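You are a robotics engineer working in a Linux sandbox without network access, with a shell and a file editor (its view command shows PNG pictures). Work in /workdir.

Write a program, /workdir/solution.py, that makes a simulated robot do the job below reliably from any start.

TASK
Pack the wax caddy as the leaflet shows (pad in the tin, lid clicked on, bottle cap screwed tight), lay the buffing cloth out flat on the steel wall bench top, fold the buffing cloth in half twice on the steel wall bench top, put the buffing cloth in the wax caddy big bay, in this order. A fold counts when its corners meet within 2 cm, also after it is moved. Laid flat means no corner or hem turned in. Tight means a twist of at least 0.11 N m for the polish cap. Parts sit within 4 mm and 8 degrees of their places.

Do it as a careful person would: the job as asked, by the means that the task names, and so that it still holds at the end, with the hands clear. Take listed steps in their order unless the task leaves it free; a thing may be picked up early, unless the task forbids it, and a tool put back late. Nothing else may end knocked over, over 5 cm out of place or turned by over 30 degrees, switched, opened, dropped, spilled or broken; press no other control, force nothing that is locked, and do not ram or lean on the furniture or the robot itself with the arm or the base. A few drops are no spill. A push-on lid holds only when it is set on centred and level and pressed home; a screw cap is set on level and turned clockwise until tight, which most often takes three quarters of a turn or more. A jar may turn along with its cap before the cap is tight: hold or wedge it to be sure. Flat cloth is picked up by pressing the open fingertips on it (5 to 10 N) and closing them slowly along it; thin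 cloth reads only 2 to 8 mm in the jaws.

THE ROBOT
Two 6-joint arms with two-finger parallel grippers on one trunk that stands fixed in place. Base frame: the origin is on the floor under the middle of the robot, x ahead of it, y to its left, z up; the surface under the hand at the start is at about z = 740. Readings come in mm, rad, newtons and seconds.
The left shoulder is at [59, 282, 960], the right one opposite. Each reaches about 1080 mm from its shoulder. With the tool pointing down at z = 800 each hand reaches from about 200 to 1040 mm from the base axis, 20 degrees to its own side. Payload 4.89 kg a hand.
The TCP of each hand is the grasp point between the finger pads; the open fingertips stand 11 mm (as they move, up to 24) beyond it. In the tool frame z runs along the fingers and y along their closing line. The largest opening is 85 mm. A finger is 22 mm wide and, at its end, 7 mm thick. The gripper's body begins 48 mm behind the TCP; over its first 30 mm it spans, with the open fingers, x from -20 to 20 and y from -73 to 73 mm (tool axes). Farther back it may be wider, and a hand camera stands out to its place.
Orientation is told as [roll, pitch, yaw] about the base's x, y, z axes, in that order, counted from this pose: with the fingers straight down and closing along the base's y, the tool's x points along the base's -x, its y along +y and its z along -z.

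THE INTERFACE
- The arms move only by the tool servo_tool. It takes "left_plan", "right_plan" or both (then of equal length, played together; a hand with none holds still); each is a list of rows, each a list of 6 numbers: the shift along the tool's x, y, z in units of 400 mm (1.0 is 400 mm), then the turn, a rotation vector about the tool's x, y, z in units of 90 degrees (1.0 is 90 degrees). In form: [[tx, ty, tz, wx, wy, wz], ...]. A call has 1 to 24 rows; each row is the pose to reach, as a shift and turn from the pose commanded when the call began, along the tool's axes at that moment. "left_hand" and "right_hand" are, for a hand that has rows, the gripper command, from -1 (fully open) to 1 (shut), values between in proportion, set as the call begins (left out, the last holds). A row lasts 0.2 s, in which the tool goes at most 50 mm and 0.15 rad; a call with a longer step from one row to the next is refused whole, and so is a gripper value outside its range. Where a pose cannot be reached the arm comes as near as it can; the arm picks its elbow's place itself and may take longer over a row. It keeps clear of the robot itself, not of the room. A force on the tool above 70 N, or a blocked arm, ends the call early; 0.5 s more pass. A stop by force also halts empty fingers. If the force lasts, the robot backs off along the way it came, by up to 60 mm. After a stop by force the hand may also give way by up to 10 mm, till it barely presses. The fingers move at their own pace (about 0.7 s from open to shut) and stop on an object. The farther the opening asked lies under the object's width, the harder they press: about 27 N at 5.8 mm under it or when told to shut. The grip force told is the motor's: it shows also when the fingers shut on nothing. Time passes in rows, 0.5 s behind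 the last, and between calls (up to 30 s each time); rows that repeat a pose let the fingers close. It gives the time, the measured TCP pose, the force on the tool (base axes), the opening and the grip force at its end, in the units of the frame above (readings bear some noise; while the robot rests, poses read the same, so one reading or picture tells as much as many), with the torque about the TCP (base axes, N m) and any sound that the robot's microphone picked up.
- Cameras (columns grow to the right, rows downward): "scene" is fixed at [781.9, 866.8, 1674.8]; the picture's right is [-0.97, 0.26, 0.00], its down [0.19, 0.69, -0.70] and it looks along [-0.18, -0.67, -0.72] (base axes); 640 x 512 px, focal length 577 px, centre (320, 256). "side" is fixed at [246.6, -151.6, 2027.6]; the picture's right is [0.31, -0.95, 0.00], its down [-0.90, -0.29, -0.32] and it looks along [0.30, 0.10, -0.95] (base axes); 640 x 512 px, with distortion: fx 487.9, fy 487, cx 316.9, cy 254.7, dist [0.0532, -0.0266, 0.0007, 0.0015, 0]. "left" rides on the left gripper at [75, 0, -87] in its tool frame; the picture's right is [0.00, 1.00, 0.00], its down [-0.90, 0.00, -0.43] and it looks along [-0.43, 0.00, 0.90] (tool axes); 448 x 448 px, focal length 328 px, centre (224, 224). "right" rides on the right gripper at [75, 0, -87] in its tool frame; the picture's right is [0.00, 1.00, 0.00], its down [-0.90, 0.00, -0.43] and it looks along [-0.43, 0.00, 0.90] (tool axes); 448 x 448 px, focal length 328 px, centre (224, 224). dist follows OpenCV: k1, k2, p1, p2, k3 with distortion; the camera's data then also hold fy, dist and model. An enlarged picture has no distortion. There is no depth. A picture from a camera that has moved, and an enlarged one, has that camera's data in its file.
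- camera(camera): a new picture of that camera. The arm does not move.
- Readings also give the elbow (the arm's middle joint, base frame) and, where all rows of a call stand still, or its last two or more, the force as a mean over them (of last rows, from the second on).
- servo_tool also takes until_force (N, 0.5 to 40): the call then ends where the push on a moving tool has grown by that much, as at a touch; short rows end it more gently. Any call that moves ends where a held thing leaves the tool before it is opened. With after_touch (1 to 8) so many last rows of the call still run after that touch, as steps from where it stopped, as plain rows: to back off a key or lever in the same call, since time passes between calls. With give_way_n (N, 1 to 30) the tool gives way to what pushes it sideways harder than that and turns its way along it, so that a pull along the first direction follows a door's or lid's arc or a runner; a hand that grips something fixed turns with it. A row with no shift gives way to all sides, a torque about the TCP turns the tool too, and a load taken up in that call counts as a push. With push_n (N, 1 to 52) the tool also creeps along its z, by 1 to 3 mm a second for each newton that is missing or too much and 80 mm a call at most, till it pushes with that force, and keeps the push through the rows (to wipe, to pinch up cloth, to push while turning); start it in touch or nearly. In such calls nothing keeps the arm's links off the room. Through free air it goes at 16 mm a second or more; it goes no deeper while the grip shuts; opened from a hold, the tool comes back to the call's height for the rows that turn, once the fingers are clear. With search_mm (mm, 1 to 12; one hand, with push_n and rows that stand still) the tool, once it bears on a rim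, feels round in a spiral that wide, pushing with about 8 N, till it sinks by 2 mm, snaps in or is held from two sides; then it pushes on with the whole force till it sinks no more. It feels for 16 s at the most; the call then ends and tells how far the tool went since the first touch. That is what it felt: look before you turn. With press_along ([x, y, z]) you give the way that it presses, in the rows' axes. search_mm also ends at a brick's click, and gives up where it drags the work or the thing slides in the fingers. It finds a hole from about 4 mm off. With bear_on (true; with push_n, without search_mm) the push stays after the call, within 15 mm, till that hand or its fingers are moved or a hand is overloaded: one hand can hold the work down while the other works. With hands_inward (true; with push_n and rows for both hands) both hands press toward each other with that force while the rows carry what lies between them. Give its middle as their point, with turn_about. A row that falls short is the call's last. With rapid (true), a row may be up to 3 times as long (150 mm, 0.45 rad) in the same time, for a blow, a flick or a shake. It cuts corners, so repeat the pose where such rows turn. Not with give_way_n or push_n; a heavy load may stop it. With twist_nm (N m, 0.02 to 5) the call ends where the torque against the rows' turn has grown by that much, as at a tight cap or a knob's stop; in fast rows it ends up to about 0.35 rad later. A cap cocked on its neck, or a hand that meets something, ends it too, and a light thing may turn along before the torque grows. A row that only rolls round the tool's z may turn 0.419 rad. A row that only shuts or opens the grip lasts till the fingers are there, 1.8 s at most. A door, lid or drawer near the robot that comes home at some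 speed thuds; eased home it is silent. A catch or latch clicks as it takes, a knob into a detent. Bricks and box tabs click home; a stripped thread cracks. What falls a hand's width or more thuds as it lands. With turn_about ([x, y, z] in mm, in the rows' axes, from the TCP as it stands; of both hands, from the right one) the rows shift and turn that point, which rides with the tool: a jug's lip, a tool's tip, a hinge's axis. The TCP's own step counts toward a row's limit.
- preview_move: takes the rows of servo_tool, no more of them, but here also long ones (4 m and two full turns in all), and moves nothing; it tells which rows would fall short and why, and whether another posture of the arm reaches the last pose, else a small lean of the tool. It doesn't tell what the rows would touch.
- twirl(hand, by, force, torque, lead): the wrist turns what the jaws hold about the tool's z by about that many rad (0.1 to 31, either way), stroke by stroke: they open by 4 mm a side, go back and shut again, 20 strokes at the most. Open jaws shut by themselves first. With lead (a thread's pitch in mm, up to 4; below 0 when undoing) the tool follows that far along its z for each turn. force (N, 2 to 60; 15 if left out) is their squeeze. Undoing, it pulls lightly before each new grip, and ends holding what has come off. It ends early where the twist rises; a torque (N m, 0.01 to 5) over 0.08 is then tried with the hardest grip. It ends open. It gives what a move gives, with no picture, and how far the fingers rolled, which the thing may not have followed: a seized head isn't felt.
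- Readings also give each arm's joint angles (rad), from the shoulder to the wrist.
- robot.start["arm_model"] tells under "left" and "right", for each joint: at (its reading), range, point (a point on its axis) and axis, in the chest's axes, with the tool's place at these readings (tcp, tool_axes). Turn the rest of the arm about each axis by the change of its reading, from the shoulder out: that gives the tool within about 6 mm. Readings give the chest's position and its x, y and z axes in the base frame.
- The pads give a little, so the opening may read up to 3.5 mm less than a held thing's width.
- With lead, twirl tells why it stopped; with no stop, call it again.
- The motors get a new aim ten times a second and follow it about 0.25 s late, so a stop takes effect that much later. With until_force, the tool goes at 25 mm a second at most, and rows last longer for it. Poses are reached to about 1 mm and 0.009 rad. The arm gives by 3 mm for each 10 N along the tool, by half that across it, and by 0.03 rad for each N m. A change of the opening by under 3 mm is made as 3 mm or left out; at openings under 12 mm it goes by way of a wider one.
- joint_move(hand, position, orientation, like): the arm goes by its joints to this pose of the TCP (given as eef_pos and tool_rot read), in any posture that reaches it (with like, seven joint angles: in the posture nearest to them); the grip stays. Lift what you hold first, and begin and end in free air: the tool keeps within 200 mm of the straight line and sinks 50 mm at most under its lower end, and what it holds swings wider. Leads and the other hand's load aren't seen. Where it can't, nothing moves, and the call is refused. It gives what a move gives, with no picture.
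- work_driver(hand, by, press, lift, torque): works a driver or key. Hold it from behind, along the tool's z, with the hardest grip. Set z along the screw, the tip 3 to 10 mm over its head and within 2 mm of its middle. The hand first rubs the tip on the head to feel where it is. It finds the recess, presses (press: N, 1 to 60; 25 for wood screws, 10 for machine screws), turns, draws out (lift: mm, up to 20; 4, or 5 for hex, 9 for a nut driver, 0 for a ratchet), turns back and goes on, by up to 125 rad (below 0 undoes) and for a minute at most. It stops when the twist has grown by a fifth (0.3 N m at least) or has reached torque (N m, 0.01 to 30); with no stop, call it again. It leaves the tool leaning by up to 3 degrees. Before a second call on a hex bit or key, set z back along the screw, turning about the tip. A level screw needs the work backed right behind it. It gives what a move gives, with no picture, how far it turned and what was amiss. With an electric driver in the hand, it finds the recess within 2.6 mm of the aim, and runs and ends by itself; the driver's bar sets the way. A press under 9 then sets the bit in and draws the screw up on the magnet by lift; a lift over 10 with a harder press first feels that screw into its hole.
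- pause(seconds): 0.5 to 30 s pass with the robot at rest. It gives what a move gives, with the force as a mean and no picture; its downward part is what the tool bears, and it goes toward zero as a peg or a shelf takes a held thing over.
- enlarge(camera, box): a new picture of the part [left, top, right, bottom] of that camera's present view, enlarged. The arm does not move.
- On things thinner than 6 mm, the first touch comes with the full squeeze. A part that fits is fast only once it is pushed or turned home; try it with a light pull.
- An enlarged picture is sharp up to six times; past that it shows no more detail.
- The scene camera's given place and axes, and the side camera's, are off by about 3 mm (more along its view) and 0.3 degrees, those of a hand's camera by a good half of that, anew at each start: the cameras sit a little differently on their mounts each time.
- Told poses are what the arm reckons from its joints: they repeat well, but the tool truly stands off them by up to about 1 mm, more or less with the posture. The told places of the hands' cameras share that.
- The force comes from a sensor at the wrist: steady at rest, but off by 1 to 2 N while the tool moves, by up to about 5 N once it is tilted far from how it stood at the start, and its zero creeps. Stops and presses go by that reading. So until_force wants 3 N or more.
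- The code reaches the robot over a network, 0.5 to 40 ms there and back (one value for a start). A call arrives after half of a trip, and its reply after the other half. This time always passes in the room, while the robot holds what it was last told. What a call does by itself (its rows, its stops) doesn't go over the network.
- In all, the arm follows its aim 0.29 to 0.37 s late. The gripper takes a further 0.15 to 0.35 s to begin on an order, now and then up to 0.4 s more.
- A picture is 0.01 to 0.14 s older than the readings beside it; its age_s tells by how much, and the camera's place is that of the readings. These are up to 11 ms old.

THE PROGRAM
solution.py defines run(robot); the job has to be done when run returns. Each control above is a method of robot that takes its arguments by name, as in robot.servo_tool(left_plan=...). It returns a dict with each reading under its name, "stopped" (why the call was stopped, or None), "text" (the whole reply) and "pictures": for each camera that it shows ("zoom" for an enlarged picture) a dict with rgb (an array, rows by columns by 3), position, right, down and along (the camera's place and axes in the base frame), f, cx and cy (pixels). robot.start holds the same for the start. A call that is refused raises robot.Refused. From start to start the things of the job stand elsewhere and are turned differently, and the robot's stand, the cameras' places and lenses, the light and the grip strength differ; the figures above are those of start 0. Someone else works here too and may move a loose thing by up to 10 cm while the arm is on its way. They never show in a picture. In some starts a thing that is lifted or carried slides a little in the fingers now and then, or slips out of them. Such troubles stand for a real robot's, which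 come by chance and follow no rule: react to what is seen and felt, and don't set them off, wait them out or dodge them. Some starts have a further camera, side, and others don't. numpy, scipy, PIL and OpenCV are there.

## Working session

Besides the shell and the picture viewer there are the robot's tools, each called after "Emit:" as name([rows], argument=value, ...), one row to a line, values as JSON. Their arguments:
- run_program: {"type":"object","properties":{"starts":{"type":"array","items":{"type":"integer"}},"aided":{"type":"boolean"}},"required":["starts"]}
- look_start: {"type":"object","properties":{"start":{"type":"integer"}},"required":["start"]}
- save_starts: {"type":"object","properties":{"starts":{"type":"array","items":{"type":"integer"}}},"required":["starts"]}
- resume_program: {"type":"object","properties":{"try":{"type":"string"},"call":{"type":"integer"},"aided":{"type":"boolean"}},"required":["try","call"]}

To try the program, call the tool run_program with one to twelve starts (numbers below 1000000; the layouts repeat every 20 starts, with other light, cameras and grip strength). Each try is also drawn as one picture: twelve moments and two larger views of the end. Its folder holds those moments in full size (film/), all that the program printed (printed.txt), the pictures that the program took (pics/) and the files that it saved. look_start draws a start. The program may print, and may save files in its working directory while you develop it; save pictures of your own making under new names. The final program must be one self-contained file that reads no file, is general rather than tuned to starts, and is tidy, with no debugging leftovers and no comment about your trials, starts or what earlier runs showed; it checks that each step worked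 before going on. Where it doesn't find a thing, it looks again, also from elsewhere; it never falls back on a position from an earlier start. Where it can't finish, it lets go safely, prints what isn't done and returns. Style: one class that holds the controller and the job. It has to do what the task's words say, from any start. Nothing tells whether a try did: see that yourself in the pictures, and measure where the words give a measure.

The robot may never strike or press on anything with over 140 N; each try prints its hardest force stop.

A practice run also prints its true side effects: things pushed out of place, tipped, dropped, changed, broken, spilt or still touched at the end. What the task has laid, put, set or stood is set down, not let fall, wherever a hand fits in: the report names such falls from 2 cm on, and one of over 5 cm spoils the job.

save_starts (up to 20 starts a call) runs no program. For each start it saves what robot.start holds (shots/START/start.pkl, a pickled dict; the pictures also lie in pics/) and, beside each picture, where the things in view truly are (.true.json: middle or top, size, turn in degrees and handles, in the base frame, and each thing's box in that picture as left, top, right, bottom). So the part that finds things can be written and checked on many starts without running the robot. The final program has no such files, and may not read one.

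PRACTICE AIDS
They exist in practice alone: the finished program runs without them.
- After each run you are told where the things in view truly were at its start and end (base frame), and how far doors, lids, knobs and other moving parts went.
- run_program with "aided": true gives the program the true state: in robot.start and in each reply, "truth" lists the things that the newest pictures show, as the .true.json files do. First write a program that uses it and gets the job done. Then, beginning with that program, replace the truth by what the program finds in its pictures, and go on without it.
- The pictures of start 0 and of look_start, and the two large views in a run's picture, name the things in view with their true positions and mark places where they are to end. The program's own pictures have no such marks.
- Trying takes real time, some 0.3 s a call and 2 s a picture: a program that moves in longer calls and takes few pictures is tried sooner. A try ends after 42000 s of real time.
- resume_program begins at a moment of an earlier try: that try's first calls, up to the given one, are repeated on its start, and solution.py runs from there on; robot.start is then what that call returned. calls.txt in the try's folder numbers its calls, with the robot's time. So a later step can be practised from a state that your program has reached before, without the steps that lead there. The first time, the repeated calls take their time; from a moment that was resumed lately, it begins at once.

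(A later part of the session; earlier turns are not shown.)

View /workdir/m1.png

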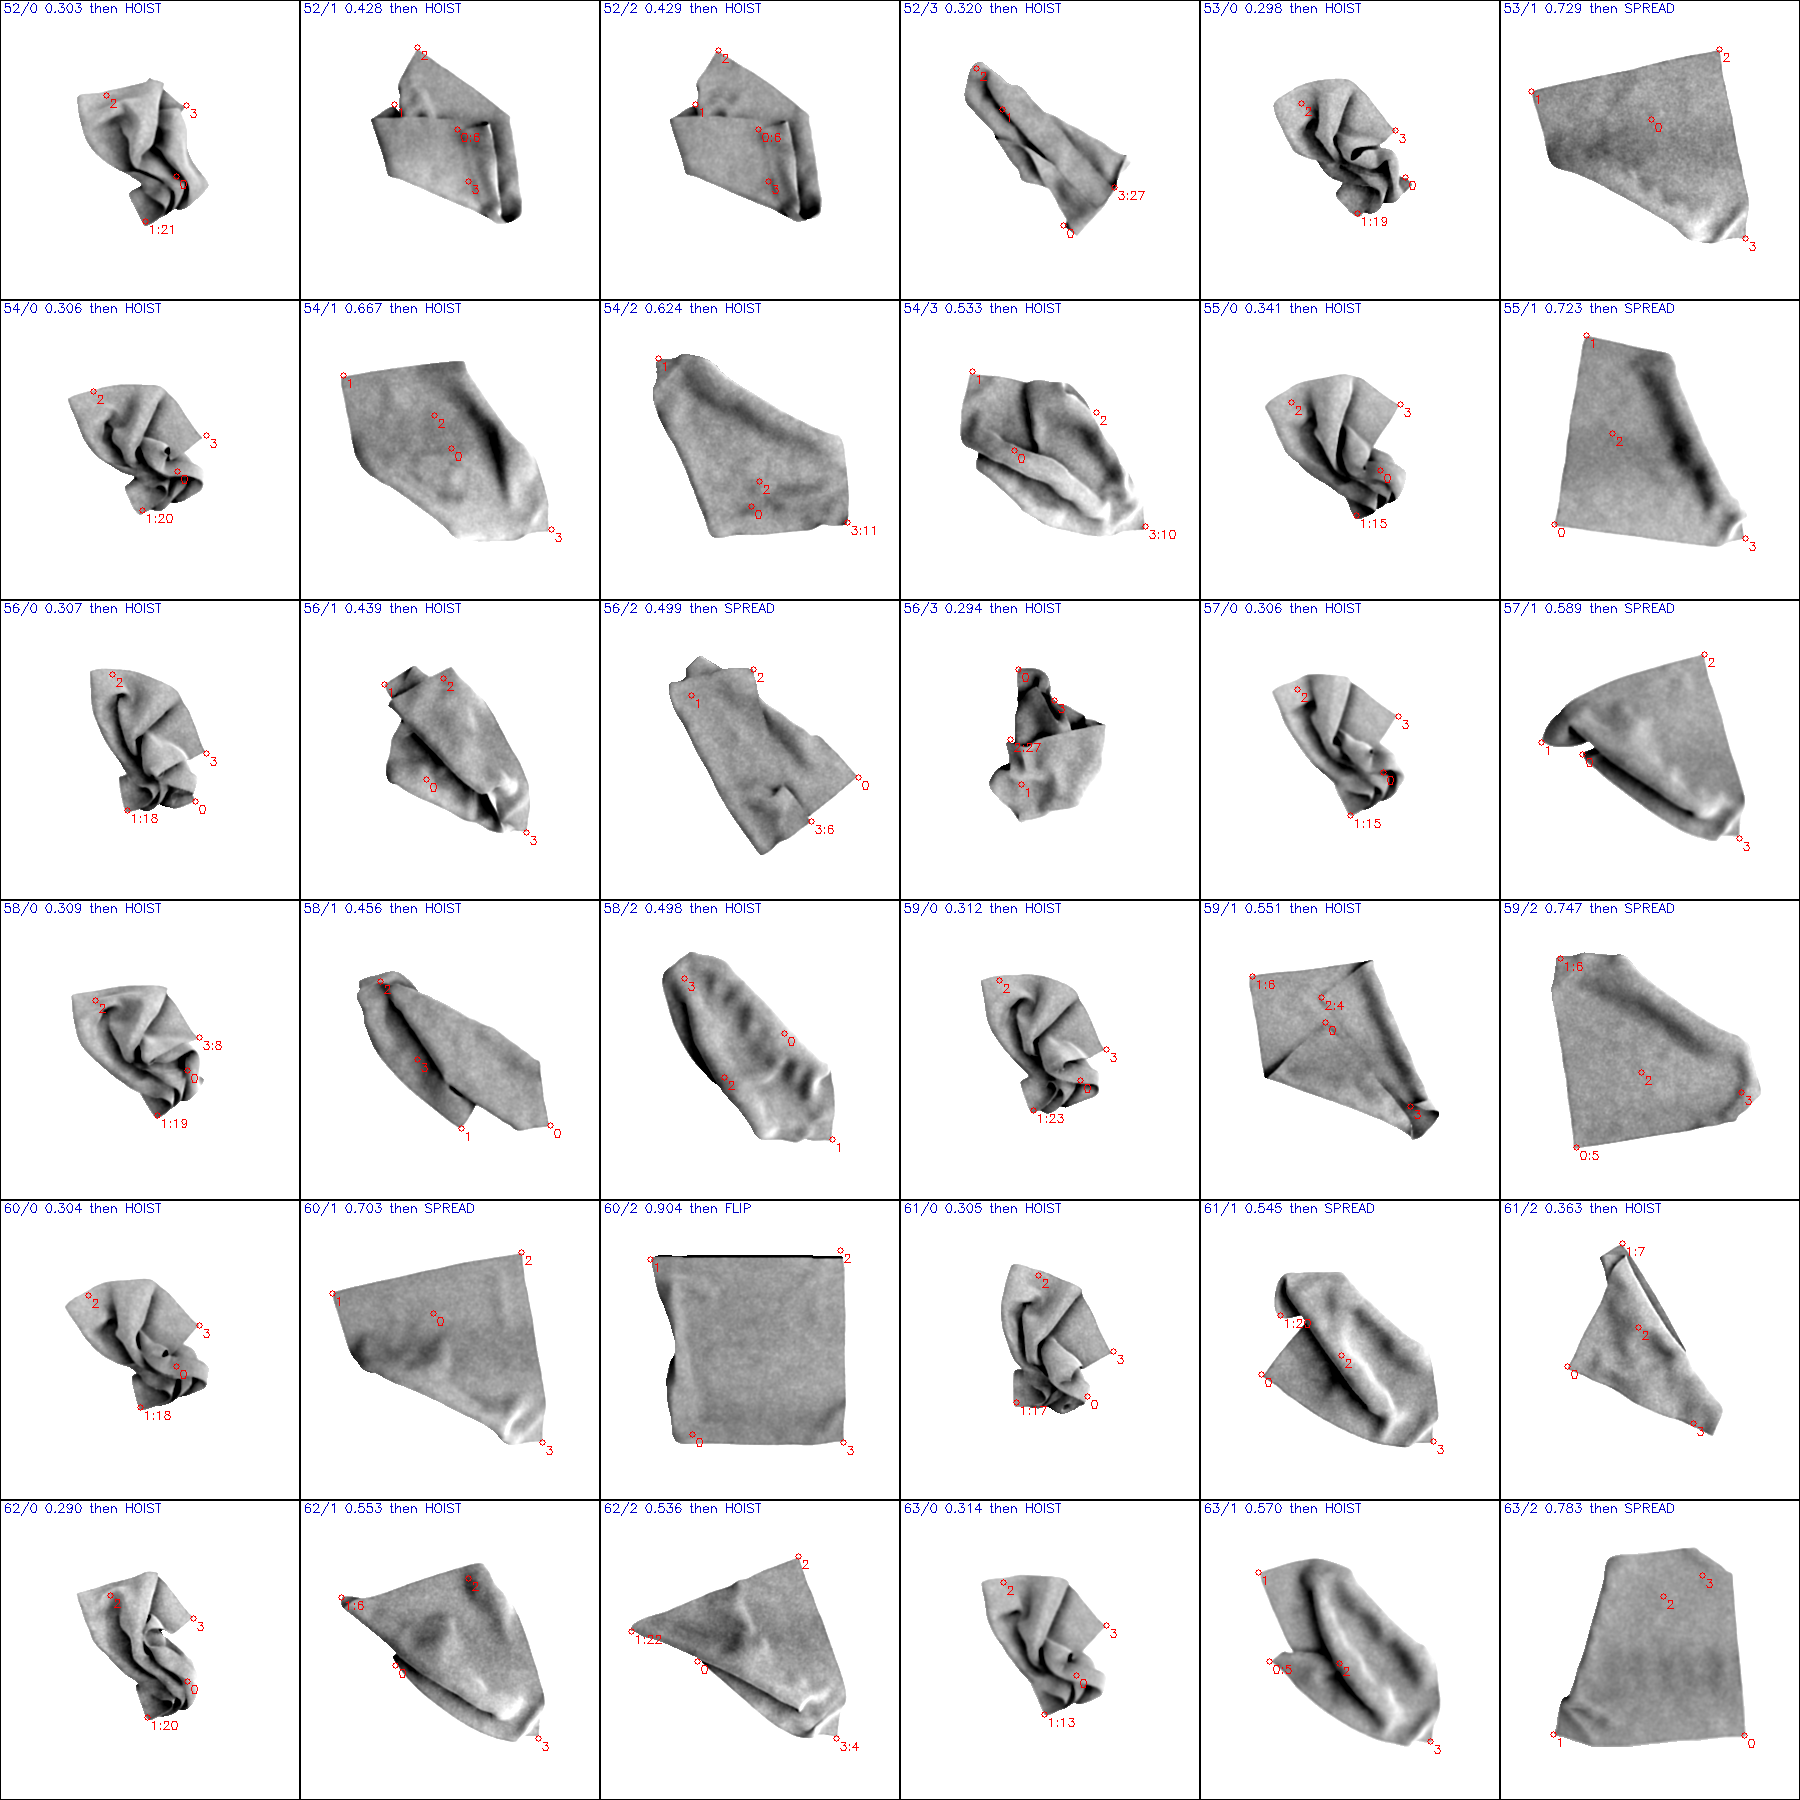

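```bash
cd /workdir; ls; wc -l src/*; cat src/00_head.py src/10_motion.py
```

```text
__pycache__
cv1.py
exp.py
exps
lay.py
lg.py
lr.py
m1.png
m2.png
m3.png
mk.sh
mock.py
mock2.py
mock3.py
montage.py
off.py
pics
runs
shots
show_truth.py
solution.py
src
start0
t_corner.py
t_fit.py
t_fit2.py
t_flat.py
t_survey.py
tools.py
v
variants.txt
vg.py
vs.py
   57 src/00_head.py
  162 src/10_motion.py
   75 src/20_camera.py
  157 src/30_scene.py
  285 src/40_pack.py
  108 src/50_outline.py
  300 src/60_cloth.py
   58 src/dev.py
 1202 total
from collections import namedtuple

import cv2
import numpy as np
from scipy import ndimage
from scipy.optimize import least_squares
from scipy.spatial.transform import Rotation

HANDS = ("left", "right")
OTHER = {"left": "right", "right": "left"}
SIDE = {"left": 1, "right": -1}
ARM_BASE = {"left": np.array([60.0, 420.0]), "right": np.array([60.0, -420.0])}
PARKED = {"left": (400.0, 540.0), "right": (400.0, -390.0)}
REACH = 800.0
DOWN = np.diag([-1.0, 1.0, -1.0])
LENS = np.array([75.0, 0.0, -87.0])
TABLE = 740.0
QUARTER = np.pi / 2

# bite: how high over its foot the fingertips take a part. well, mouth, seat: where it goes,
# the height at which its foot enters and the height at which it rests. yaw: of the hand there.
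Part = namedtuple("Part", "width height bite well mouth seat yaw")
PARTS = {
    "tin": Part(56, 38, 21, "big well", 760, 744, 0.8),
    "pad": Part(44, 16, 6.5, "big well", 782, 778, 0.8),
    "lid": Part(58, 24, 8, "big well", 782, 775.5, 0.8),
    "bottle": Part(38, 89, 40, "middle well", 760, 744, -QUARTER),
    "cap": Part(25, 17, 4, "middle well", 833, 827, 2.55),
    "brush": Part(27, 76, 32, "small well", 760, 744, -QUARTER),
}
# What a thing shows from above: a circle's radius, the colour in it, and its depth under the top.
CIRCLES = {
    "tin": (26, "yellow", 0), "pad": (21.7, "orange", 0), "filled tin": (26, "orange", 0), "lid": (28.5, "dark", 0),
    "bottle": (18.6, "white", 19), "cap": (12.3, "green", 0), "brush": (12.7, "dark", 6),
    "big well": (29, "bluish", 0), "middle well": (20.2, "bluish", 0), "small well": (14.2, "bluish", 0),
}
# Places in the caddy, from its middle, along its long side and to the left of that.
CADDY = {"big well": (110, 67), "middle well": (110, -10.5), "small well": (110, -75), "bay": (-39, 0)}

CLOTH = 297.0
DIAGONALS = np.array([[1, 1], [-1, 1], [-1, -1], [1, -1]]) / np.sqrt(2)
Corner = namedtuple("Corner", "xy inward index doubt")
PINCH = 36.0
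# A fold is made by lifting the cloth at both ends of the crease. sides: the sides of the outline (left, near,
# right, far) that the left and the right hand take, insets: how far in, yaws: of the hands to the crease,
# turn: the crease's angle to the y axis, forward: the way in which the cloth is laid, lean: of the hands then,
# size and leeway: of the outline that it must give.
Fold = namedtuple("Fold", "layers sides insets yaws turn forward lean size leeway")
FOLDS = (
    Fold(1, (3, 1), (12, 12), (QUARTER, QUARTER), -QUARTER, np.array([0.0, -1.0]), 0.4, (302, 151), 7),
    Fold(2, (0, 2), (16, 8), (-QUARTER, QUARTER), 0.0, np.array([-1.0, 0.0]), 0.8, (154, 155), 13),
)


class Unfinished(Exception):
    """A step could not be done."""


class WaxKitJob:
    """Controller and job. A pose is [x, y, z, roll, pitch, yaw] in the base frame (mm, rad)."""

    def __init__(self, robot):
        self.robot = robot
        self.state = dict(robot.start)
        self.loose = {}
        self.packed = []
        self.caddy = {}
        self.leaflet = None
        self.cloth = None
        self.work = None
        self.lens_error = {hand: np.zeros(2) for hand in HANDS}

    # ------------------------------------------------------------------ readings

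    def note(self, reply):
        self.state.update(reply)
        return reply

    def pose(self, hand):
        """The measured pose, its yaw counted within the range of the last joint."""
        roll, pitch, yaw = self.state[hand + "_tool_rot"]
        heading = -SIDE[hand] * self.state[hand + "_joint angles"][0]
        return np.array([*self.state[hand + "_eef_pos"], roll, pitch, heading + self.wrap(yaw - heading)])

    def force(self, hand):
        return np.array(self.state[hand + "_contact_force"])

    def opening(self, hand):
        return self.state[hand + "_opening"]

    # ------------------------------------------------------------------ geometry

    @staticmethod
    def wrap(angle, period=2 * np.pi):
        return (angle + period / 2) % period - period / 2

    @staticmethod
    def unit(vector):
        return np.asarray(vector, float) / max(np.linalg.norm(vector), 1e-9)

    @staticmethod
    def turned(vectors, angle):
        return np.asarray(vectors, float) @ [[np.cos(angle), np.sin(angle)], [-np.sin(angle), np.cos(angle)]]

    @staticmethod
    def bearing(vector):
        return np.arctan2(vector[1], vector[0])

    @staticmethod
    def axes(pose):
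        return Rotation.from_euler("xyz", pose[3:]).as_matrix() @ DOWN

    @staticmethod
    def at(xy, z, yaw):
        return np.array([xy[0], xy[1], z, 0.0, 0.0, yaw])

    @staticmethod
    def tip(opening):
        """How far the fingertips stand beyond the TCP at this opening."""
        return 24.3 - 57.15 + np.sqrt(57.15 ** 2 - (opening / 2 - 6) ** 2)

    @staticmethod
    def heading(hand, xy):
        """The yaw at which the last joint is in the middle of its range when the hand is at xy."""
        ray = np.asarray(xy[:2]) - ARM_BASE[hand]
        return np.arctan2(ray[1], ray[0]) + SIDE[hand] * np.arcsin(min(1.0, 134 / np.linalg.norm(ray)))

    @staticmethod
    def stretch(hand, xy):
        return np.linalg.norm(np.asarray(xy[:2]) - ARM_BASE[hand])

    # -------------------------------------------------------------------- motion

    def play(self, tracks, grips=None, **options):
        """Runs equally long lists of poses, one for each hand that moves."""
        for hand, width in (grips or {}).items():
            options[hand + "_hand"] = float(np.clip(1 - width / 42.5, -1, 1))
        done, total = 0, len(next(iter(tracks.values())))
        while True:
            starts = {hand: self.pose(hand) for hand in tracks}
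            count = min(24, total - done)
            while count > 1 and any(abs(t[done + count - 1][5] - starts[h][5]) > 3.0 for h, t in tracks.items()):
                count -= 1
            for hand, track in tracks.items():
                back = self.axes(starts[hand]).T
                options[hand + "_plan"] = [
                    [*map(float, back @ (pose[:3] - starts[hand][:3]) / 400),
                     *map(float, Rotation.from_matrix(back @ self.axes(pose)).as_rotvec() / QUARTER)]
                    for pose in track[done:done + count]]
            reply = self.note(self.robot.servo_tool(**options))
            done += count
            if done == total or reply["stopped"]:
                return reply
            tracks = self.bridged(tracks, done, options.get("rapid", False))
            total = len(next(iter(tracks.values())))

    def bridged(self, tracks, done, rapid):
        """The tracks with rows added where a hand lags too far behind its next row."""
        rows = self.between({h: self.pose(h) for h in tracks}, {h: t[done] for h, t in tracks.items()},
                            140 if rapid else 48, 0.42 if rapid else 0.14)
        return {hand: track[:done] + rows[hand] + track[done + 1:] for hand, track in tracks.items()}

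    @staticmethod
    def between(starts, ends, step, turn):
        count = max(max(np.linalg.norm((ends[h] - starts[h])[:3]) / step,
                        np.linalg.norm((ends[h] - starts[h])[3:]) / turn) for h in starts)
        count = max(1, int(np.ceil(count)))
        return {h: list(np.linspace(starts[h], ends[h], count + 1)[1:]) for h in starts}

    def follow(self, paths, step=45.0, turn=0.14, hold=0, grips=None, **options):
        """Moves one or both hands through their waypoints in straight lines."""
        tracks = {hand: [] for hand in paths}
        last = {hand: self.pose(hand) for hand in paths}
        for index in range(max(map(len, paths.values()))):
            ends = {hand: np.array(path[min(index, len(path) - 1)], float) for hand, path in paths.items()}
            for hand, rows in self.between(last, ends, step, turn).items():
                tracks[hand] += rows
            last = ends
        return self.play({h: t + [t[-1]] * hold for h, t in tracks.items()}, grips, **options)

    def move(self, hand, *poses, grip=None, **options):
        return self.follow({hand: poses}, grips=None if grip is None else {hand: grip}, **options)

    def fly(self, paths, grips=None):
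        """A brisk move of empty hands through free air."""
        return self.follow(paths, step=90.0, turn=0.36, hold=1, grips=grips, rapid=True)

    def stand(self, grips, rows=1, **options):
        """Sets the grip of hands that stand still."""
        return self.play({hand: [self.pose(hand)] * rows for hand in grips}, grips, **options)

    def raised(self, hand, z):
        pose = self.pose(hand)
        pose[2] = max(pose[2], z)
        return pose

    def detour(self, hand, goal, z):
        """Waypoints up to height z, round the leaflet and on to the goal."""
        start = self.raised(hand, z)
        over = np.array([*goal[:2], max(z, goal[2]), *goal[3:]])
        way = [start, over, goal]
        if self.leaflet is not None and abs(start[1] - goal[1]) > 30:
            front, (right, left) = self.leaflet[:, 0].min() - 75, self.leaflet[:, 1]
            if min(start[1], goal[1]) < left + 100 and max(start[1], goal[1]) > right - 100:
                way[1:1] = [np.array([min(pose[0], front), *pose[1:]]) for pose in (start, over)]
        kept = [self.pose(hand)]
        for pose in way[:-1]:
            if min(np.abs(pose - other).max() for other in (kept[-1], goal)) > 3:
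                kept.append(pose)
        return kept[1:] + [goal]

    def travel(self, hand, goal, grip=None):
        """Takes an empty hand over everything that stands on the bench."""
        self.fly({hand: self.detour(hand, goal, 890)}, None if grip is None else {hand: grip})

    def park(self, hand):
        goal = self.at(PARKED[hand], 1040, 0.0)
        if np.linalg.norm((self.pose(hand) - goal)[:3]) > 20:
            self.travel(hand, goal)
```

```bash
cd /workdir; cat src/50_outline.py src/60_cloth.py
```

```text
    # ----------------------------------------------------------- seeing the cloth

    def trace(self, views, middle, half):
        """The cloth's outline, anticlockwise in steps of 1 mm, and its height, from the shift between views."""
        points = self.grid(middle - half, middle + half, 1.0)
        tints = np.array([self.tint(cv2.GaussianBlur(self.sample(pic, points, TABLE + 1), (0, 0), 0.8), "purple")
                          for pic in views])
        merged = self.mean_seen(tints)
        cells = self.outline(merged > 0.5).astype(float)
        if len(cells) < 200:
            raise Unfinished("the cloth was lost from view")
        if cv2.contourArea(cells.astype(np.float32), True) < 0:
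            cells = cells[::-1]
        cells = ndimage.gaussian_filter1d(cells, 1.2, axis=0, mode="wrap")
        run = np.cumsum(np.linalg.norm(cells - np.roll(cells, 1, 0), axis=1))
        cells = np.stack([np.interp(np.arange(run[-1]), run, column, period=run[-1]) for column in cells.T], -1)
        outward = self.turned(np.roll(cells, -3, 0) - np.roll(cells, 3, 0), -QUARTER)
        outward /= np.linalg.norm(outward, axis=1, keepdims=True) + 1e-6
        cells += 0.5 * outward
        shifts, slants = [], []
        for pic, tint in zip(views, tints):
            mask = np.zeros(merged.shape, np.uint8)
            cv2.fillPoly(mask, [self.outline(np.where(np.isnan(tint), merged, tint) > 0.5)[:, ::-1].copy()], 1)
            depth = cv2.distanceTransform(mask, cv2.DIST_L2, 5) - cv2.distanceTransform(1 - mask, cv2.DIST_L2, 5)
            shifts.append(ndimage.map_coordinates(cv2.GaussianBlur(depth, (0, 0), 1), cells.T, order=1))
            slants.append(((points[0, 0] + cells - pic["position"][:2]) * outward).sum(1) / (pic["position"][2] - TABLE))
        slants = np.array(slants) - np.mean(slants, 0)
        heights = (np.array(shifts) * slants).sum(0) / ((slants ** 2).sum(0) + 1e-6)
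        return points[0, 0] + cells, heights - np.clip(np.percentile(heights, 15), -3, 2)

    def corners(self, border, heights):
        """The points of the outline; doubt is small where it is square, sharp and low, as a free corner is."""
        count = len(border)
        ahead, behind = np.roll(border, -14, 0) - border, border - np.roll(border, 14, 0)
        bend = self.wrap(self.bearing(ahead.T) - self.bearing(behind.T))
        found = []
        for index in np.nonzero((bend == ndimage.maximum_filter1d(bend, 41, mode="wrap")) & (bend > 0.5))[0]:
            legs = [border[(index + side * np.arange(5, 26)) % count] for side in (1, -1)]
            ways = [self.unit(leg[11:].mean(0) - leg[:10].mean(0)) for leg in legs]
            crooked = max(np.std(leg @ self.turned(way, QUARTER)) for leg, way in zip(legs, ways))
            angle = self.wrap(self.bearing(ways[1]) - self.bearing(ways[0]) - QUARTER)
            inward = self.turned(ways[0], (angle + QUARTER) / 2)
            near, far = (np.clip(heights[(index + np.arange(-span, span + 1)) % count], 0, 20).mean() for span in (12, 40))
            doubt = abs(angle) / 0.35 + near / 3 + far / 8 + crooked / 1.5
            found.append(Corner(border[index] - 1.5 * inward, inward, index, doubt))
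        return found

    def share(self):
        """How much of the cloth's area its outline holds."""
        return cv2.contourArea(self.cloth.astype(np.float32)) / CLOTH ** 2

    def lies_flat(self, corners):
        """Tells whether the outline is the whole square, with four free corners and no dent in a hem."""
        best = sorted(sorted(corners, key=lambda corner: corner.doubt)[:4], key=lambda corner: corner.index)
        if len(best) < 4 or max(corner.doubt for corner in best) > 3.2 or self.share() < 0.975:
            return False
        square = np.array([corner.xy for corner in best], np.float32)
        dent = max(cv2.pointPolygonTest(square, tuple(xy), True) for xy in self.cloth[::4])
        self.log("flat?", round(dent, 1), np.linalg.norm(square - np.roll(square, 1, 0), axis=1))  # dev
        return dent < 8 and np.linalg.norm(square - np.roll(square, 1, 0), axis=1).min() > CLOTH - 15

    def spot_cloth(self, hand, around, half):
        """Looks down on where the cloth should be, or searches the bench; gives the picture and its middle."""
        for _ in range(4):
            self.fly({hand: self.detour(hand, self.eye(around, 520), 900),
                      OTHER[hand]: self.detour(OTHER[hand], self.at(PARKED[OTHER[hand]], 1040, 0.0), 900)}, {hand: 85})
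            pic = self.picture(hand, [*around, TABLE], half)
            found = self.find_heap([pic])
            if not found:
                self.survey([])
            middle = (self.cloth.min(0) + self.cloth.max(0)) / 2
            if found and np.abs(self.cloth - around).max() < half - 15:
                return pic, middle
            around, half = middle, 310
        raise Unfinished("the cloth could not be seen as a whole")

    def view_cloth(self, around):
        """Traces the cloth from above and from four sides; gives the points of its outline."""
        pic, middle = self.spot_cloth("left", around, 310)
        views = [pic]
        for offset in ((-190, 0), (0, -190), (190, 0), (0, 190)):
            self.fly({"left": [self.eye(middle, 410, offset)]})
            views.append(self.picture("left", [*middle, TABLE], 250))
        self.cloth, heights = self.trace(views, middle, 270)
        return self.corners(self.cloth, heights)

    def gauge(self, hand, around, half):
        """Measures the flat or folded cloth: the middles of its left, near, right and far side, and its size.

        The two views are half a turn apart, so that the camera's own error cancels."""
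        middles, sizes = [], []
        for yaw in (QUARTER, -QUARTER):
            self.fly({hand: self.detour(hand, self.eye(around, 200 + 1.5 * half, yaw=yaw), 900),
                      OTHER[hand]: self.detour(OTHER[hand], self.at(PARKED[OTHER[hand]], 1040, 0.0), 900)}, {hand: 85})
            self.note(self.robot.pause(seconds=0.5))
            pic = self.picture(hand, [*around, TABLE], half)
            if not self.find_heap([pic]):
                return None, np.zeros(2)
            self.cloth = self.trace([pic], around, half)[0]
            angle = self.wrap(np.radians(cv2.minAreaRect(self.cloth.astype(np.float32))[2]), QUARTER)
            square = self.turned(self.cloth, -angle)
            tips = square[(square @ DIAGONALS.T).argmax(0)]
            halves = (tips + np.roll(tips, -1, 0)) / 2
            middles.append(self.cloth[np.linalg.norm(square - halves[:, None], axis=2).argmin(1)])
            sizes.append(np.ptp(square, axis=0))
        self.gauged(middles, sizes)  # dev
        return np.mean(middles, 0), np.mean(sizes, 0)

    # --------------------------------------------------------- handling the cloth

    def leaning(self, xy, z, yaw, forward=(0, 0), lean=0.0):
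        """The pose with the shut fingertips at xy and z and the hand leaning forward over them."""
        turn = Rotation.from_rotvec([-lean * forward[1], lean * forward[0], 0]) * Rotation.from_euler("z", yaw)
        roll, pitch, about = turn.as_euler("xyz")
        return np.array([*([*xy, z] + turn.apply([0, 0, self.tip(0)])), roll, pitch, yaw + self.wrap(about - yaw)])

    def abreast(self, way, width, deeper=0.0, **options):
        """Moves both hands, so far apart, through steps of (middle, z, turn of their line, yaws to it, lean).

        deeper: by how much the left hand holds the cloth deeper than the right one."""
        paths = {hand: [self.leaning(middle + self.turned([0, SIDE[hand] * width / 2], turn), z, turn + yaws[index], *lean)
                        for middle, z, turn, yaws, *lean in way] for index, hand in enumerate(HANDS)}
        for pose in paths["left"]:
            pose[:3] += deeper * self.axes(pose)[:, 2]
        return self.follow(paths, **options)

    @staticmethod
    def elbow_room(turn):
        """How near the hands may come to each other when their line is turned so far from the y axis."""
        return 135 + 70 * np.sin(turn) ** 2

    def awkward(self, hand, xy, yaw):
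        """By how much (mm) a hand on the bench there would overreach or crowd what stands near."""
        gap = np.maximum(*self.gaps(self.leaning(xy, TABLE, yaw), 40, self.obstacles("cloth"))).min()
        return (max(0, self.stretch(hand, xy) - REACH - 40) + max(0, 230 - xy[0]) + 3 * max(0, 5 - gap)
                + 200 * max(0, abs(yaw - self.heading(hand, xy)) - 2.8))

    def touch(self, spots, opening, push):
        """Presses the open fingertips on the cloth at {hand: (xy, yaw)}; False if a hand does not get there."""
        grips = dict.fromkeys(spots, opening)
        hover = {hand: self.at(xy, 830, yaw) for hand, (xy, yaw) in spots.items()}
        self.fly({hand: self.detour(hand, pose, 900) for hand, pose in hover.items()}, grips)
        if any(np.linalg.norm((self.pose(hand) - pose)[:3]) > 8 for hand, pose in hover.items()):
            self.say("blocked")  # dev
            return False
        self.follow({hand: [self.at(xy, TABLE + 4 + self.tip(opening), yaw)] for hand, (xy, yaw) in spots.items()},
                    step=25)
        self.stand(grips, rows=3, push_n=push)
        return True

    def lift_off(self, hands):
        self.follow({hand: [self.raised(hand, 830)] for hand in hands}, step=25)

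    def holds_cloth(self, hand):
        return 0.7 < self.opening(hand) < 20

    def pinch(self, spots, slack=None):
        """Pinches the cloth up at the spots, the hands first pushing it together by slack; False if one misses."""
        self.log("spots", {h: (xy.round(), round(float(np.degrees(y)))) for h, (xy, y) in spots.items()})  # dev
        if not self.touch(spots, PINCH, 7):
            return False
        if slack is not None:
            self.follow({hand: [self.pose(hand) - [*(SIDE[hand] * slack / 2), 0, 0, 0, 0]] for hand in HANDS},
                        step=6, push_n=7)
        self.stand(dict.fromkeys(spots, 0), rows=2, push_n=7)
        self.say("shut", spots)  # dev
        if all(map(self.holds_cloth, spots)):
            return True
        self.unpinch(spots)
        return False

    def unpinch(self, hands):
        """Opens the pressing fingertips, which smooths out what they gathered, and lifts them off."""
        self.stand(dict.fromkeys(hands, PINCH + 6), rows=3, push_n=5)
        self.lift_off(hands)

    # ---------------------------------------------------------------- laying flat

    def trail(self, hand, body):
        """Hangs the cloth from one hand and lays it down by drawing it over the bench; body: where it lay."""
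        start = self.pose(hand)

        def plan(forward):
            yaw = start[5] + self.wrap(self.bearing(-forward) - self.bearing(body))
            ends = self.work - 260 * forward, self.work + 230 * forward
            return 20 * abs(yaw - start[5]) + sum(self.awkward(hand, xy, yaw) for xy in ends), yaw, forward, *ends
        _, yaw, forward, first, last = min(map(plan, DIAGONALS), key=lambda option: option[0])
        self.move(hand, self.raised(hand, 860), *self.detour(hand, self.at(first, 1130, yaw), 1130),
                  self.at(first + 30 * forward, 1080, yaw), self.at(last - 60 * forward, 800, yaw),
                  self.at(last, 770, yaw), step=40)
        self.say("trailed %s" % forward, [hand])  # dev
        self.stand({hand: 46})
        self.lift_off([hand])
        return last + 30 * forward

    def hoist(self, corner, inset):
        """Shakes the cloth out by one point; gives where that comes to lie, or None."""
        xy = corner.xy + (inset + 6) * corner.inward
        yaw = self.wrap(self.bearing(corner.inward) - QUARTER, np.pi)
        hand = min(HANDS, key=lambda hand: self.stretch(hand, xy) + 10 * self.awkward(hand, xy, yaw))
        self.park(OTHER[hand])
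        return self.trail(hand, corner.inward) if self.pinch({hand: (xy, yaw)}) else None

    def hem_hold(self, left, right, inset):
        """How to take two corners as the ends of one hem: a cost, the spots, and the side (x) the cloth lies on."""
        across = left.xy - right.xy
        turn = self.wrap(self.bearing(across) - QUARTER)
        side = 1 if self.turned(across, -QUARTER) @ (left.inward + right.inward) > 0 else -1
        spots, cost = {}, 3 * max(0, abs(turn) - 1.3) + max(0, np.linalg.norm(across) - CLOTH - 8)
        for hand, corner in zip(HANDS, (left, right)):
            body, along = (self.turned(corner.inward, sense * SIDE[hand] * side * np.pi / 4) for sense in (1, -1))
            twist = self.wrap(self.bearing(side * body) - turn)
            spots[hand] = corner.xy + inset * along + 0.4 * inset * body, turn + twist
            cost += 0.6 * abs(twist) + self.awkward(hand, *spots[hand]) / 8
        crowding = self.elbow_room(turn) + 10 - np.linalg.norm(spots["left"][0] - spots["right"][0])
        return cost + max(0, crowding) / 6, spots, side

    def take_hem(self, spots):
        """Pinches a hem at both spots, lifts it and draws it taut; gives its width, or None if it is no hem."""
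        across = spots["left"][0] - spots["right"][0]
        turn = self.wrap(self.bearing(across) - QUARTER)
        excess = np.linalg.norm(across) - max(195, self.elbow_room(turn) + 5)
        if not self.pinch(spots, excess * self.unit(across) if excess > 5 else None):
            return None
        left, right = (self.pose(hand) for hand in HANDS)
        middle, twists = (left + right)[:2] / 2, np.array([left[5], right[5]]) - turn
        way = [(middle + (self.work - middle) * done, z, turn * (1 - done), twists * (1 - done))
               for done, z in ((0, 836), (0, 1036), (0.33, 1066), (0.67, 1066), (1, 1066))]
        self.abreast(way, max(self.elbow_room(turn), 0.95 * np.linalg.norm((left - right)[:2])), step=40)
        self.say("lifted")  # dev
        if self.pose("left")[2] < 800:
            self.unpinch(HANDS)
            return None
        if all(map(self.holds_cloth, HANDS)) and not self.state["stopped"]:
            self.abreast(way[-1:], 262, step=5, until_force=3)
            width = np.linalg.norm((self.pose("left") - self.pose("right"))[:2]) - 8
            self.say("taut %.0f" % (width + 8))  # dev
            if width < 248 and all(map(self.holds_cloth, HANDS)):
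                return width
        hand = "left" if self.holds_cloth("left") else "right"
        self.stand({OTHER[hand]: 40})
        self.park(OTHER[hand])
        self.trail(hand, self.work - self.pose(hand)[:2])
        return None

    def spread(self, width, side, turned_over):
        """Lays the hanging cloth down so that it trails behind the held hem on this side (x)."""
        self.abreast([(self.work + (side * x, 0), z, 0, (0, 0))
                      for x, z in ((190, 1066), (170, 1010), (-95, 790), (-195, 770), (-195, 741 + 14 * turned_over))],
                     width, step=35)
        if turned_over:
            self.stand(dict.fromkeys(HANDS, 40))
        else:
            self.stand(dict.fromkeys(HANDS, 40), rows=3, push_n=5)
            self.follow({hand: [self.pose(hand) + [0, SIDE[hand] * 23, 0, 0, 0, 0]] for hand in HANDS}, step=6, push_n=5)
        self.lift_off(HANDS)

    def haul(self, side):
        """Draws the cloth back by its trailing corners, which pulls out the wrinkles that the fingers left."""
        ways = {hand: np.array([side, SIDE[hand]]) for hand in HANDS}
        spots = {hand: (self.cloth[(self.cloth @ way).argmax()] - 20 * way, 0.0) for hand, way in ways.items()}
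        room = min(110, min(195 - side * (xy[0] - self.work[0]) for xy, _ in spots.values()))
        if room > 20 and self.touch(spots, 10, 5):
            self.follow({hand: [self.pose(hand) + [side * room, 3 * SIDE[hand], 0, 0, 0, 0]] for hand in HANDS},
                        step=12, push_n=5)
            self.lift_off(HANDS)

    def flatten(self):
        """Works the cloth by its free corners till it is seen to lie flat.

        Corners that still lie tucked under after the cloth was spread are freed by turning it over."""
        around, tried, trailing, last = self.cloth.mean(0), [], 0, None
        for _ in range(self.ROUNDS):
            corners = self.view_cloth(around)
            self.viewed(corners)  # dev
            if self.lies_flat(corners):
                return
            around = self.work
            if last == "spread" and self.share() > 0.85 and sum(corner.doubt < 4 for corner in corners) > 3:
                self.log("HAUL")  # dev
                self.haul(trailing)
                last = "hauled"
                continue
            corners = [corner._replace(doubt=corner.doubt + 2 * sum(np.linalg.norm(corner.xy - xy) < 30 for xy in tried))
                       for corner in corners]
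            inset = 30 + 5 * (len(tried) % 3)
            holds = [(left, right, *self.hem_hold(left, right, inset))
                     for left in corners for right in corners if left is not right]
            left, right, cost, spots, side = min(holds, key=lambda hold: hold[0].doubt + hold[1].doubt + hold[2])
            self.log("pair %.1f %.1f + %.1f" % (left.doubt, right.doubt, cost), left.xy, right.xy, side)  # dev
            if left.doubt + right.doubt + cost < 5 + 3 * (self.share() > 0.7):
                turn_over = last in ("spread", "hauled") and any(
                    trailing * (corner.xy - self.cloth.mean(0))[0] < 0 for corner in (left, right))
                self.log("FLIP" if turn_over else "SPREAD")  # dev
                width = self.take_hem(spots)
                if width:
                    tried, trailing, last = [], -side if turn_over else side, "turned over" if turn_over else "spread"
                    self.spread(width, trailing, turn_over)
                    continue
                tried.append(max(left, right, key=lambda corner: corner.doubt).xy)
            else:
                corner = min(corners, key=lambda corner: corner.doubt)
                self.log("HOIST", corner.xy, round(corner.doubt, 1))  # dev
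                laid = self.hoist(corner, inset)
                if laid is not None:
                    tried, last = [laid] * (1 + sum(np.linalg.norm(corner.xy - xy) < 30 for xy in tried)), None
                    continue
                tried.append(corner.xy)
            around = self.cloth.mean(0)
        raise Unfinished("the cloth could not be laid flat")

    # -------------------------------------------------------- folding and stowing

    def regrip(self, xy, yaw):
        """Raises the pinched crease to a ridge and takes that deeper with the left hand, so that both layers
        are held; gives how much deeper."""
        for rise in (28, 10, 10):
            self.follow({hand: [self.pose(hand) + [0, 0, rise, 0, 0, 0]] for hand in HANDS}, step=12)
            self.peek("raised")  # dev
            self.stand({"left": 50})
            self.move("left", self.at(xy, TABLE + 10 + self.tip(0), yaw), step=12)
            self.stand({"left": 0})
            self.peek("regripped")  # dev
            if self.opening("left") > 3.05:
                break
        return self.pose("right")[2] - self.pose("left")[2]

    def fold(self, fold, middles):
        """Lifts the cloth at the crease till both halves hang, and lays them down by drawing them forward."""
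        left, right = middles[list(fold.sides)]
        along = self.unit(left - right)
        turn = self.wrap(self.bearing(along) - QUARTER)
        ends = left - fold.insets[0] * along, right + fold.insets[1] * along
        spots = {hand: (xy, turn + yaw) for hand, xy, yaw in zip(HANDS, ends, fold.yaws)}
        if not self.pinch(spots):
            return False
        deeper = self.regrip(*spots["left"]) if fold.layers > 1 else 0.0
        hang, low = (CLOTH - PINCH) / 2, deeper * np.cos(fold.lean)
        last = self.work + (CLOTH / 4 - PINCH / 2) * fold.forward
        way = [(np.mean(ends, 0), TABLE + hang + 25, turn, fold.yaws)]
        way += [(last - back * fold.forward, TABLE + z, fold.turn, fold.yaws, fold.forward, lean * fold.lean)
                for back, z, lean in ((hang + 110, hang + 25, 0), (hang + 85, hang - 5, 0),
                                      (hang - 20, 0.4 * hang + low / 2, 0.7), (25, 25 + low, 1), (0, 10 + low, 1))]
        self.abreast(way[:2], np.linalg.norm(ends[0] - ends[1]) + 1, deeper, step=25); way = way[2:]; self.peek("hung")  # dev
        self.abreast(way, np.linalg.norm(ends[0] - ends[1]) + 1, deeper, step=25)
        self.say("folded"); self.peek("laid")  # dev
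        self.stand(dict.fromkeys(HANDS, 24))
        back_off = (deeper + 22) * np.array([*(np.sin(fold.lean) * fold.forward), np.cos(fold.lean), 0, 0, 0])
        self.follow({hand: [self.pose(hand) + back_off + [0, 0, up, 0, 0, 0] for up in (0, 60)] for hand in HANDS}, step=20)
        return True

    def fold_twice(self):
        """Folds the flat cloth; gives the middles of its sides, or None if a fold does not measure right."""
        middles, _ = self.gauge("left", self.cloth.mean(0), 210)
        for fold, hand, half in zip(FOLDS, HANDS, (210, 140)):
            for _ in range(3):
                if middles is None or self.fold(fold, middles):
                    break
                middles, _ = self.gauge("left", self.cloth.mean(0), 210)
            middles, size = self.gauge(hand, self.work, half)
            if np.abs(size - fold.size).max() > fold.leeway:
                return None
        return middles

    def stow(self, middles, heel):
        """Takes the folded cloth by the corner where all its layers join, the one nearest to heel, and draws it
        cornerwise over the caddy's rim into the bay; gives where that corner then is."""
        centre = middles.mean(0)
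        heel = min(middles + np.roll(middles, 1, 0) - centre, key=lambda xy: np.linalg.norm(xy - heel))
        ahead, forward = self.unit(heel - centre), DIAGONALS[3]
        start, end = heel - 34 * ahead, self.caddy["bay"] + 64 * forward
        if not self.pinch({"right": (start, self.bearing(-ahead))}):
            return heel
        turns = [start, end - np.clip((end - start) @ forward, 0, 330) * forward, end]
        tail, way = centre, [self.leaning(start, TABLE + 20, self.bearing(-ahead))]
        for first, second in zip(turns, turns[1:]):
            for xy in np.linspace(first, second, int(np.linalg.norm(second - first) / 20) + 2)[1:]:
                tail = xy + 70 * self.unit(tail - xy)
                z = np.interp(np.linalg.norm(xy - end), (0, 60, 260, 330), (760, 800, 800, 760))
                way.append(self.leaning(xy, z, self.bearing(tail - xy)))
        self.move("right", *way, self.leaning(end, 750, way[-1][5]), step=25)
        self.say("in bay", ["right"])  # dev
        heel = self.pose("right")[:2] + 34 * forward
        self.unpinch(["right"])
        return heel

    def fold_cloth(self):
        """Lays the cloth flat and folds it, anew if a fold goes wrong; gives the middles of its sides."""
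        self.work = np.array([min(760, self.leaflet[:, 0].min() - 45) - 195, max(self.caddy["bay"][1] + 380, 10)])
        for _ in range(self.REFOLDS):
            self.flatten()
            middles = self.fold_twice()
            if middles is not None:
                return middles
            self.log("REFOLD")  # dev
        raise Unfinished("the cloth's corners would not meet")

    def stow_cloth(self, middles):
        heel = middles.mean(0) + 100 * sum(fold.forward for fold in FOLDS)
        for _ in range(3):
            heel = self.stow(middles, heel)
            middles, size = self.gauge("right", self.spot_cloth("right", heel, 310)[1], 140)
            if middles is None or size.max() > 180:
                break
            if np.abs(self.cloth - self.caddy["bay"]).max() < 108:
                return
        raise Unfinished("the cloth does not lie folded in the bay")
```

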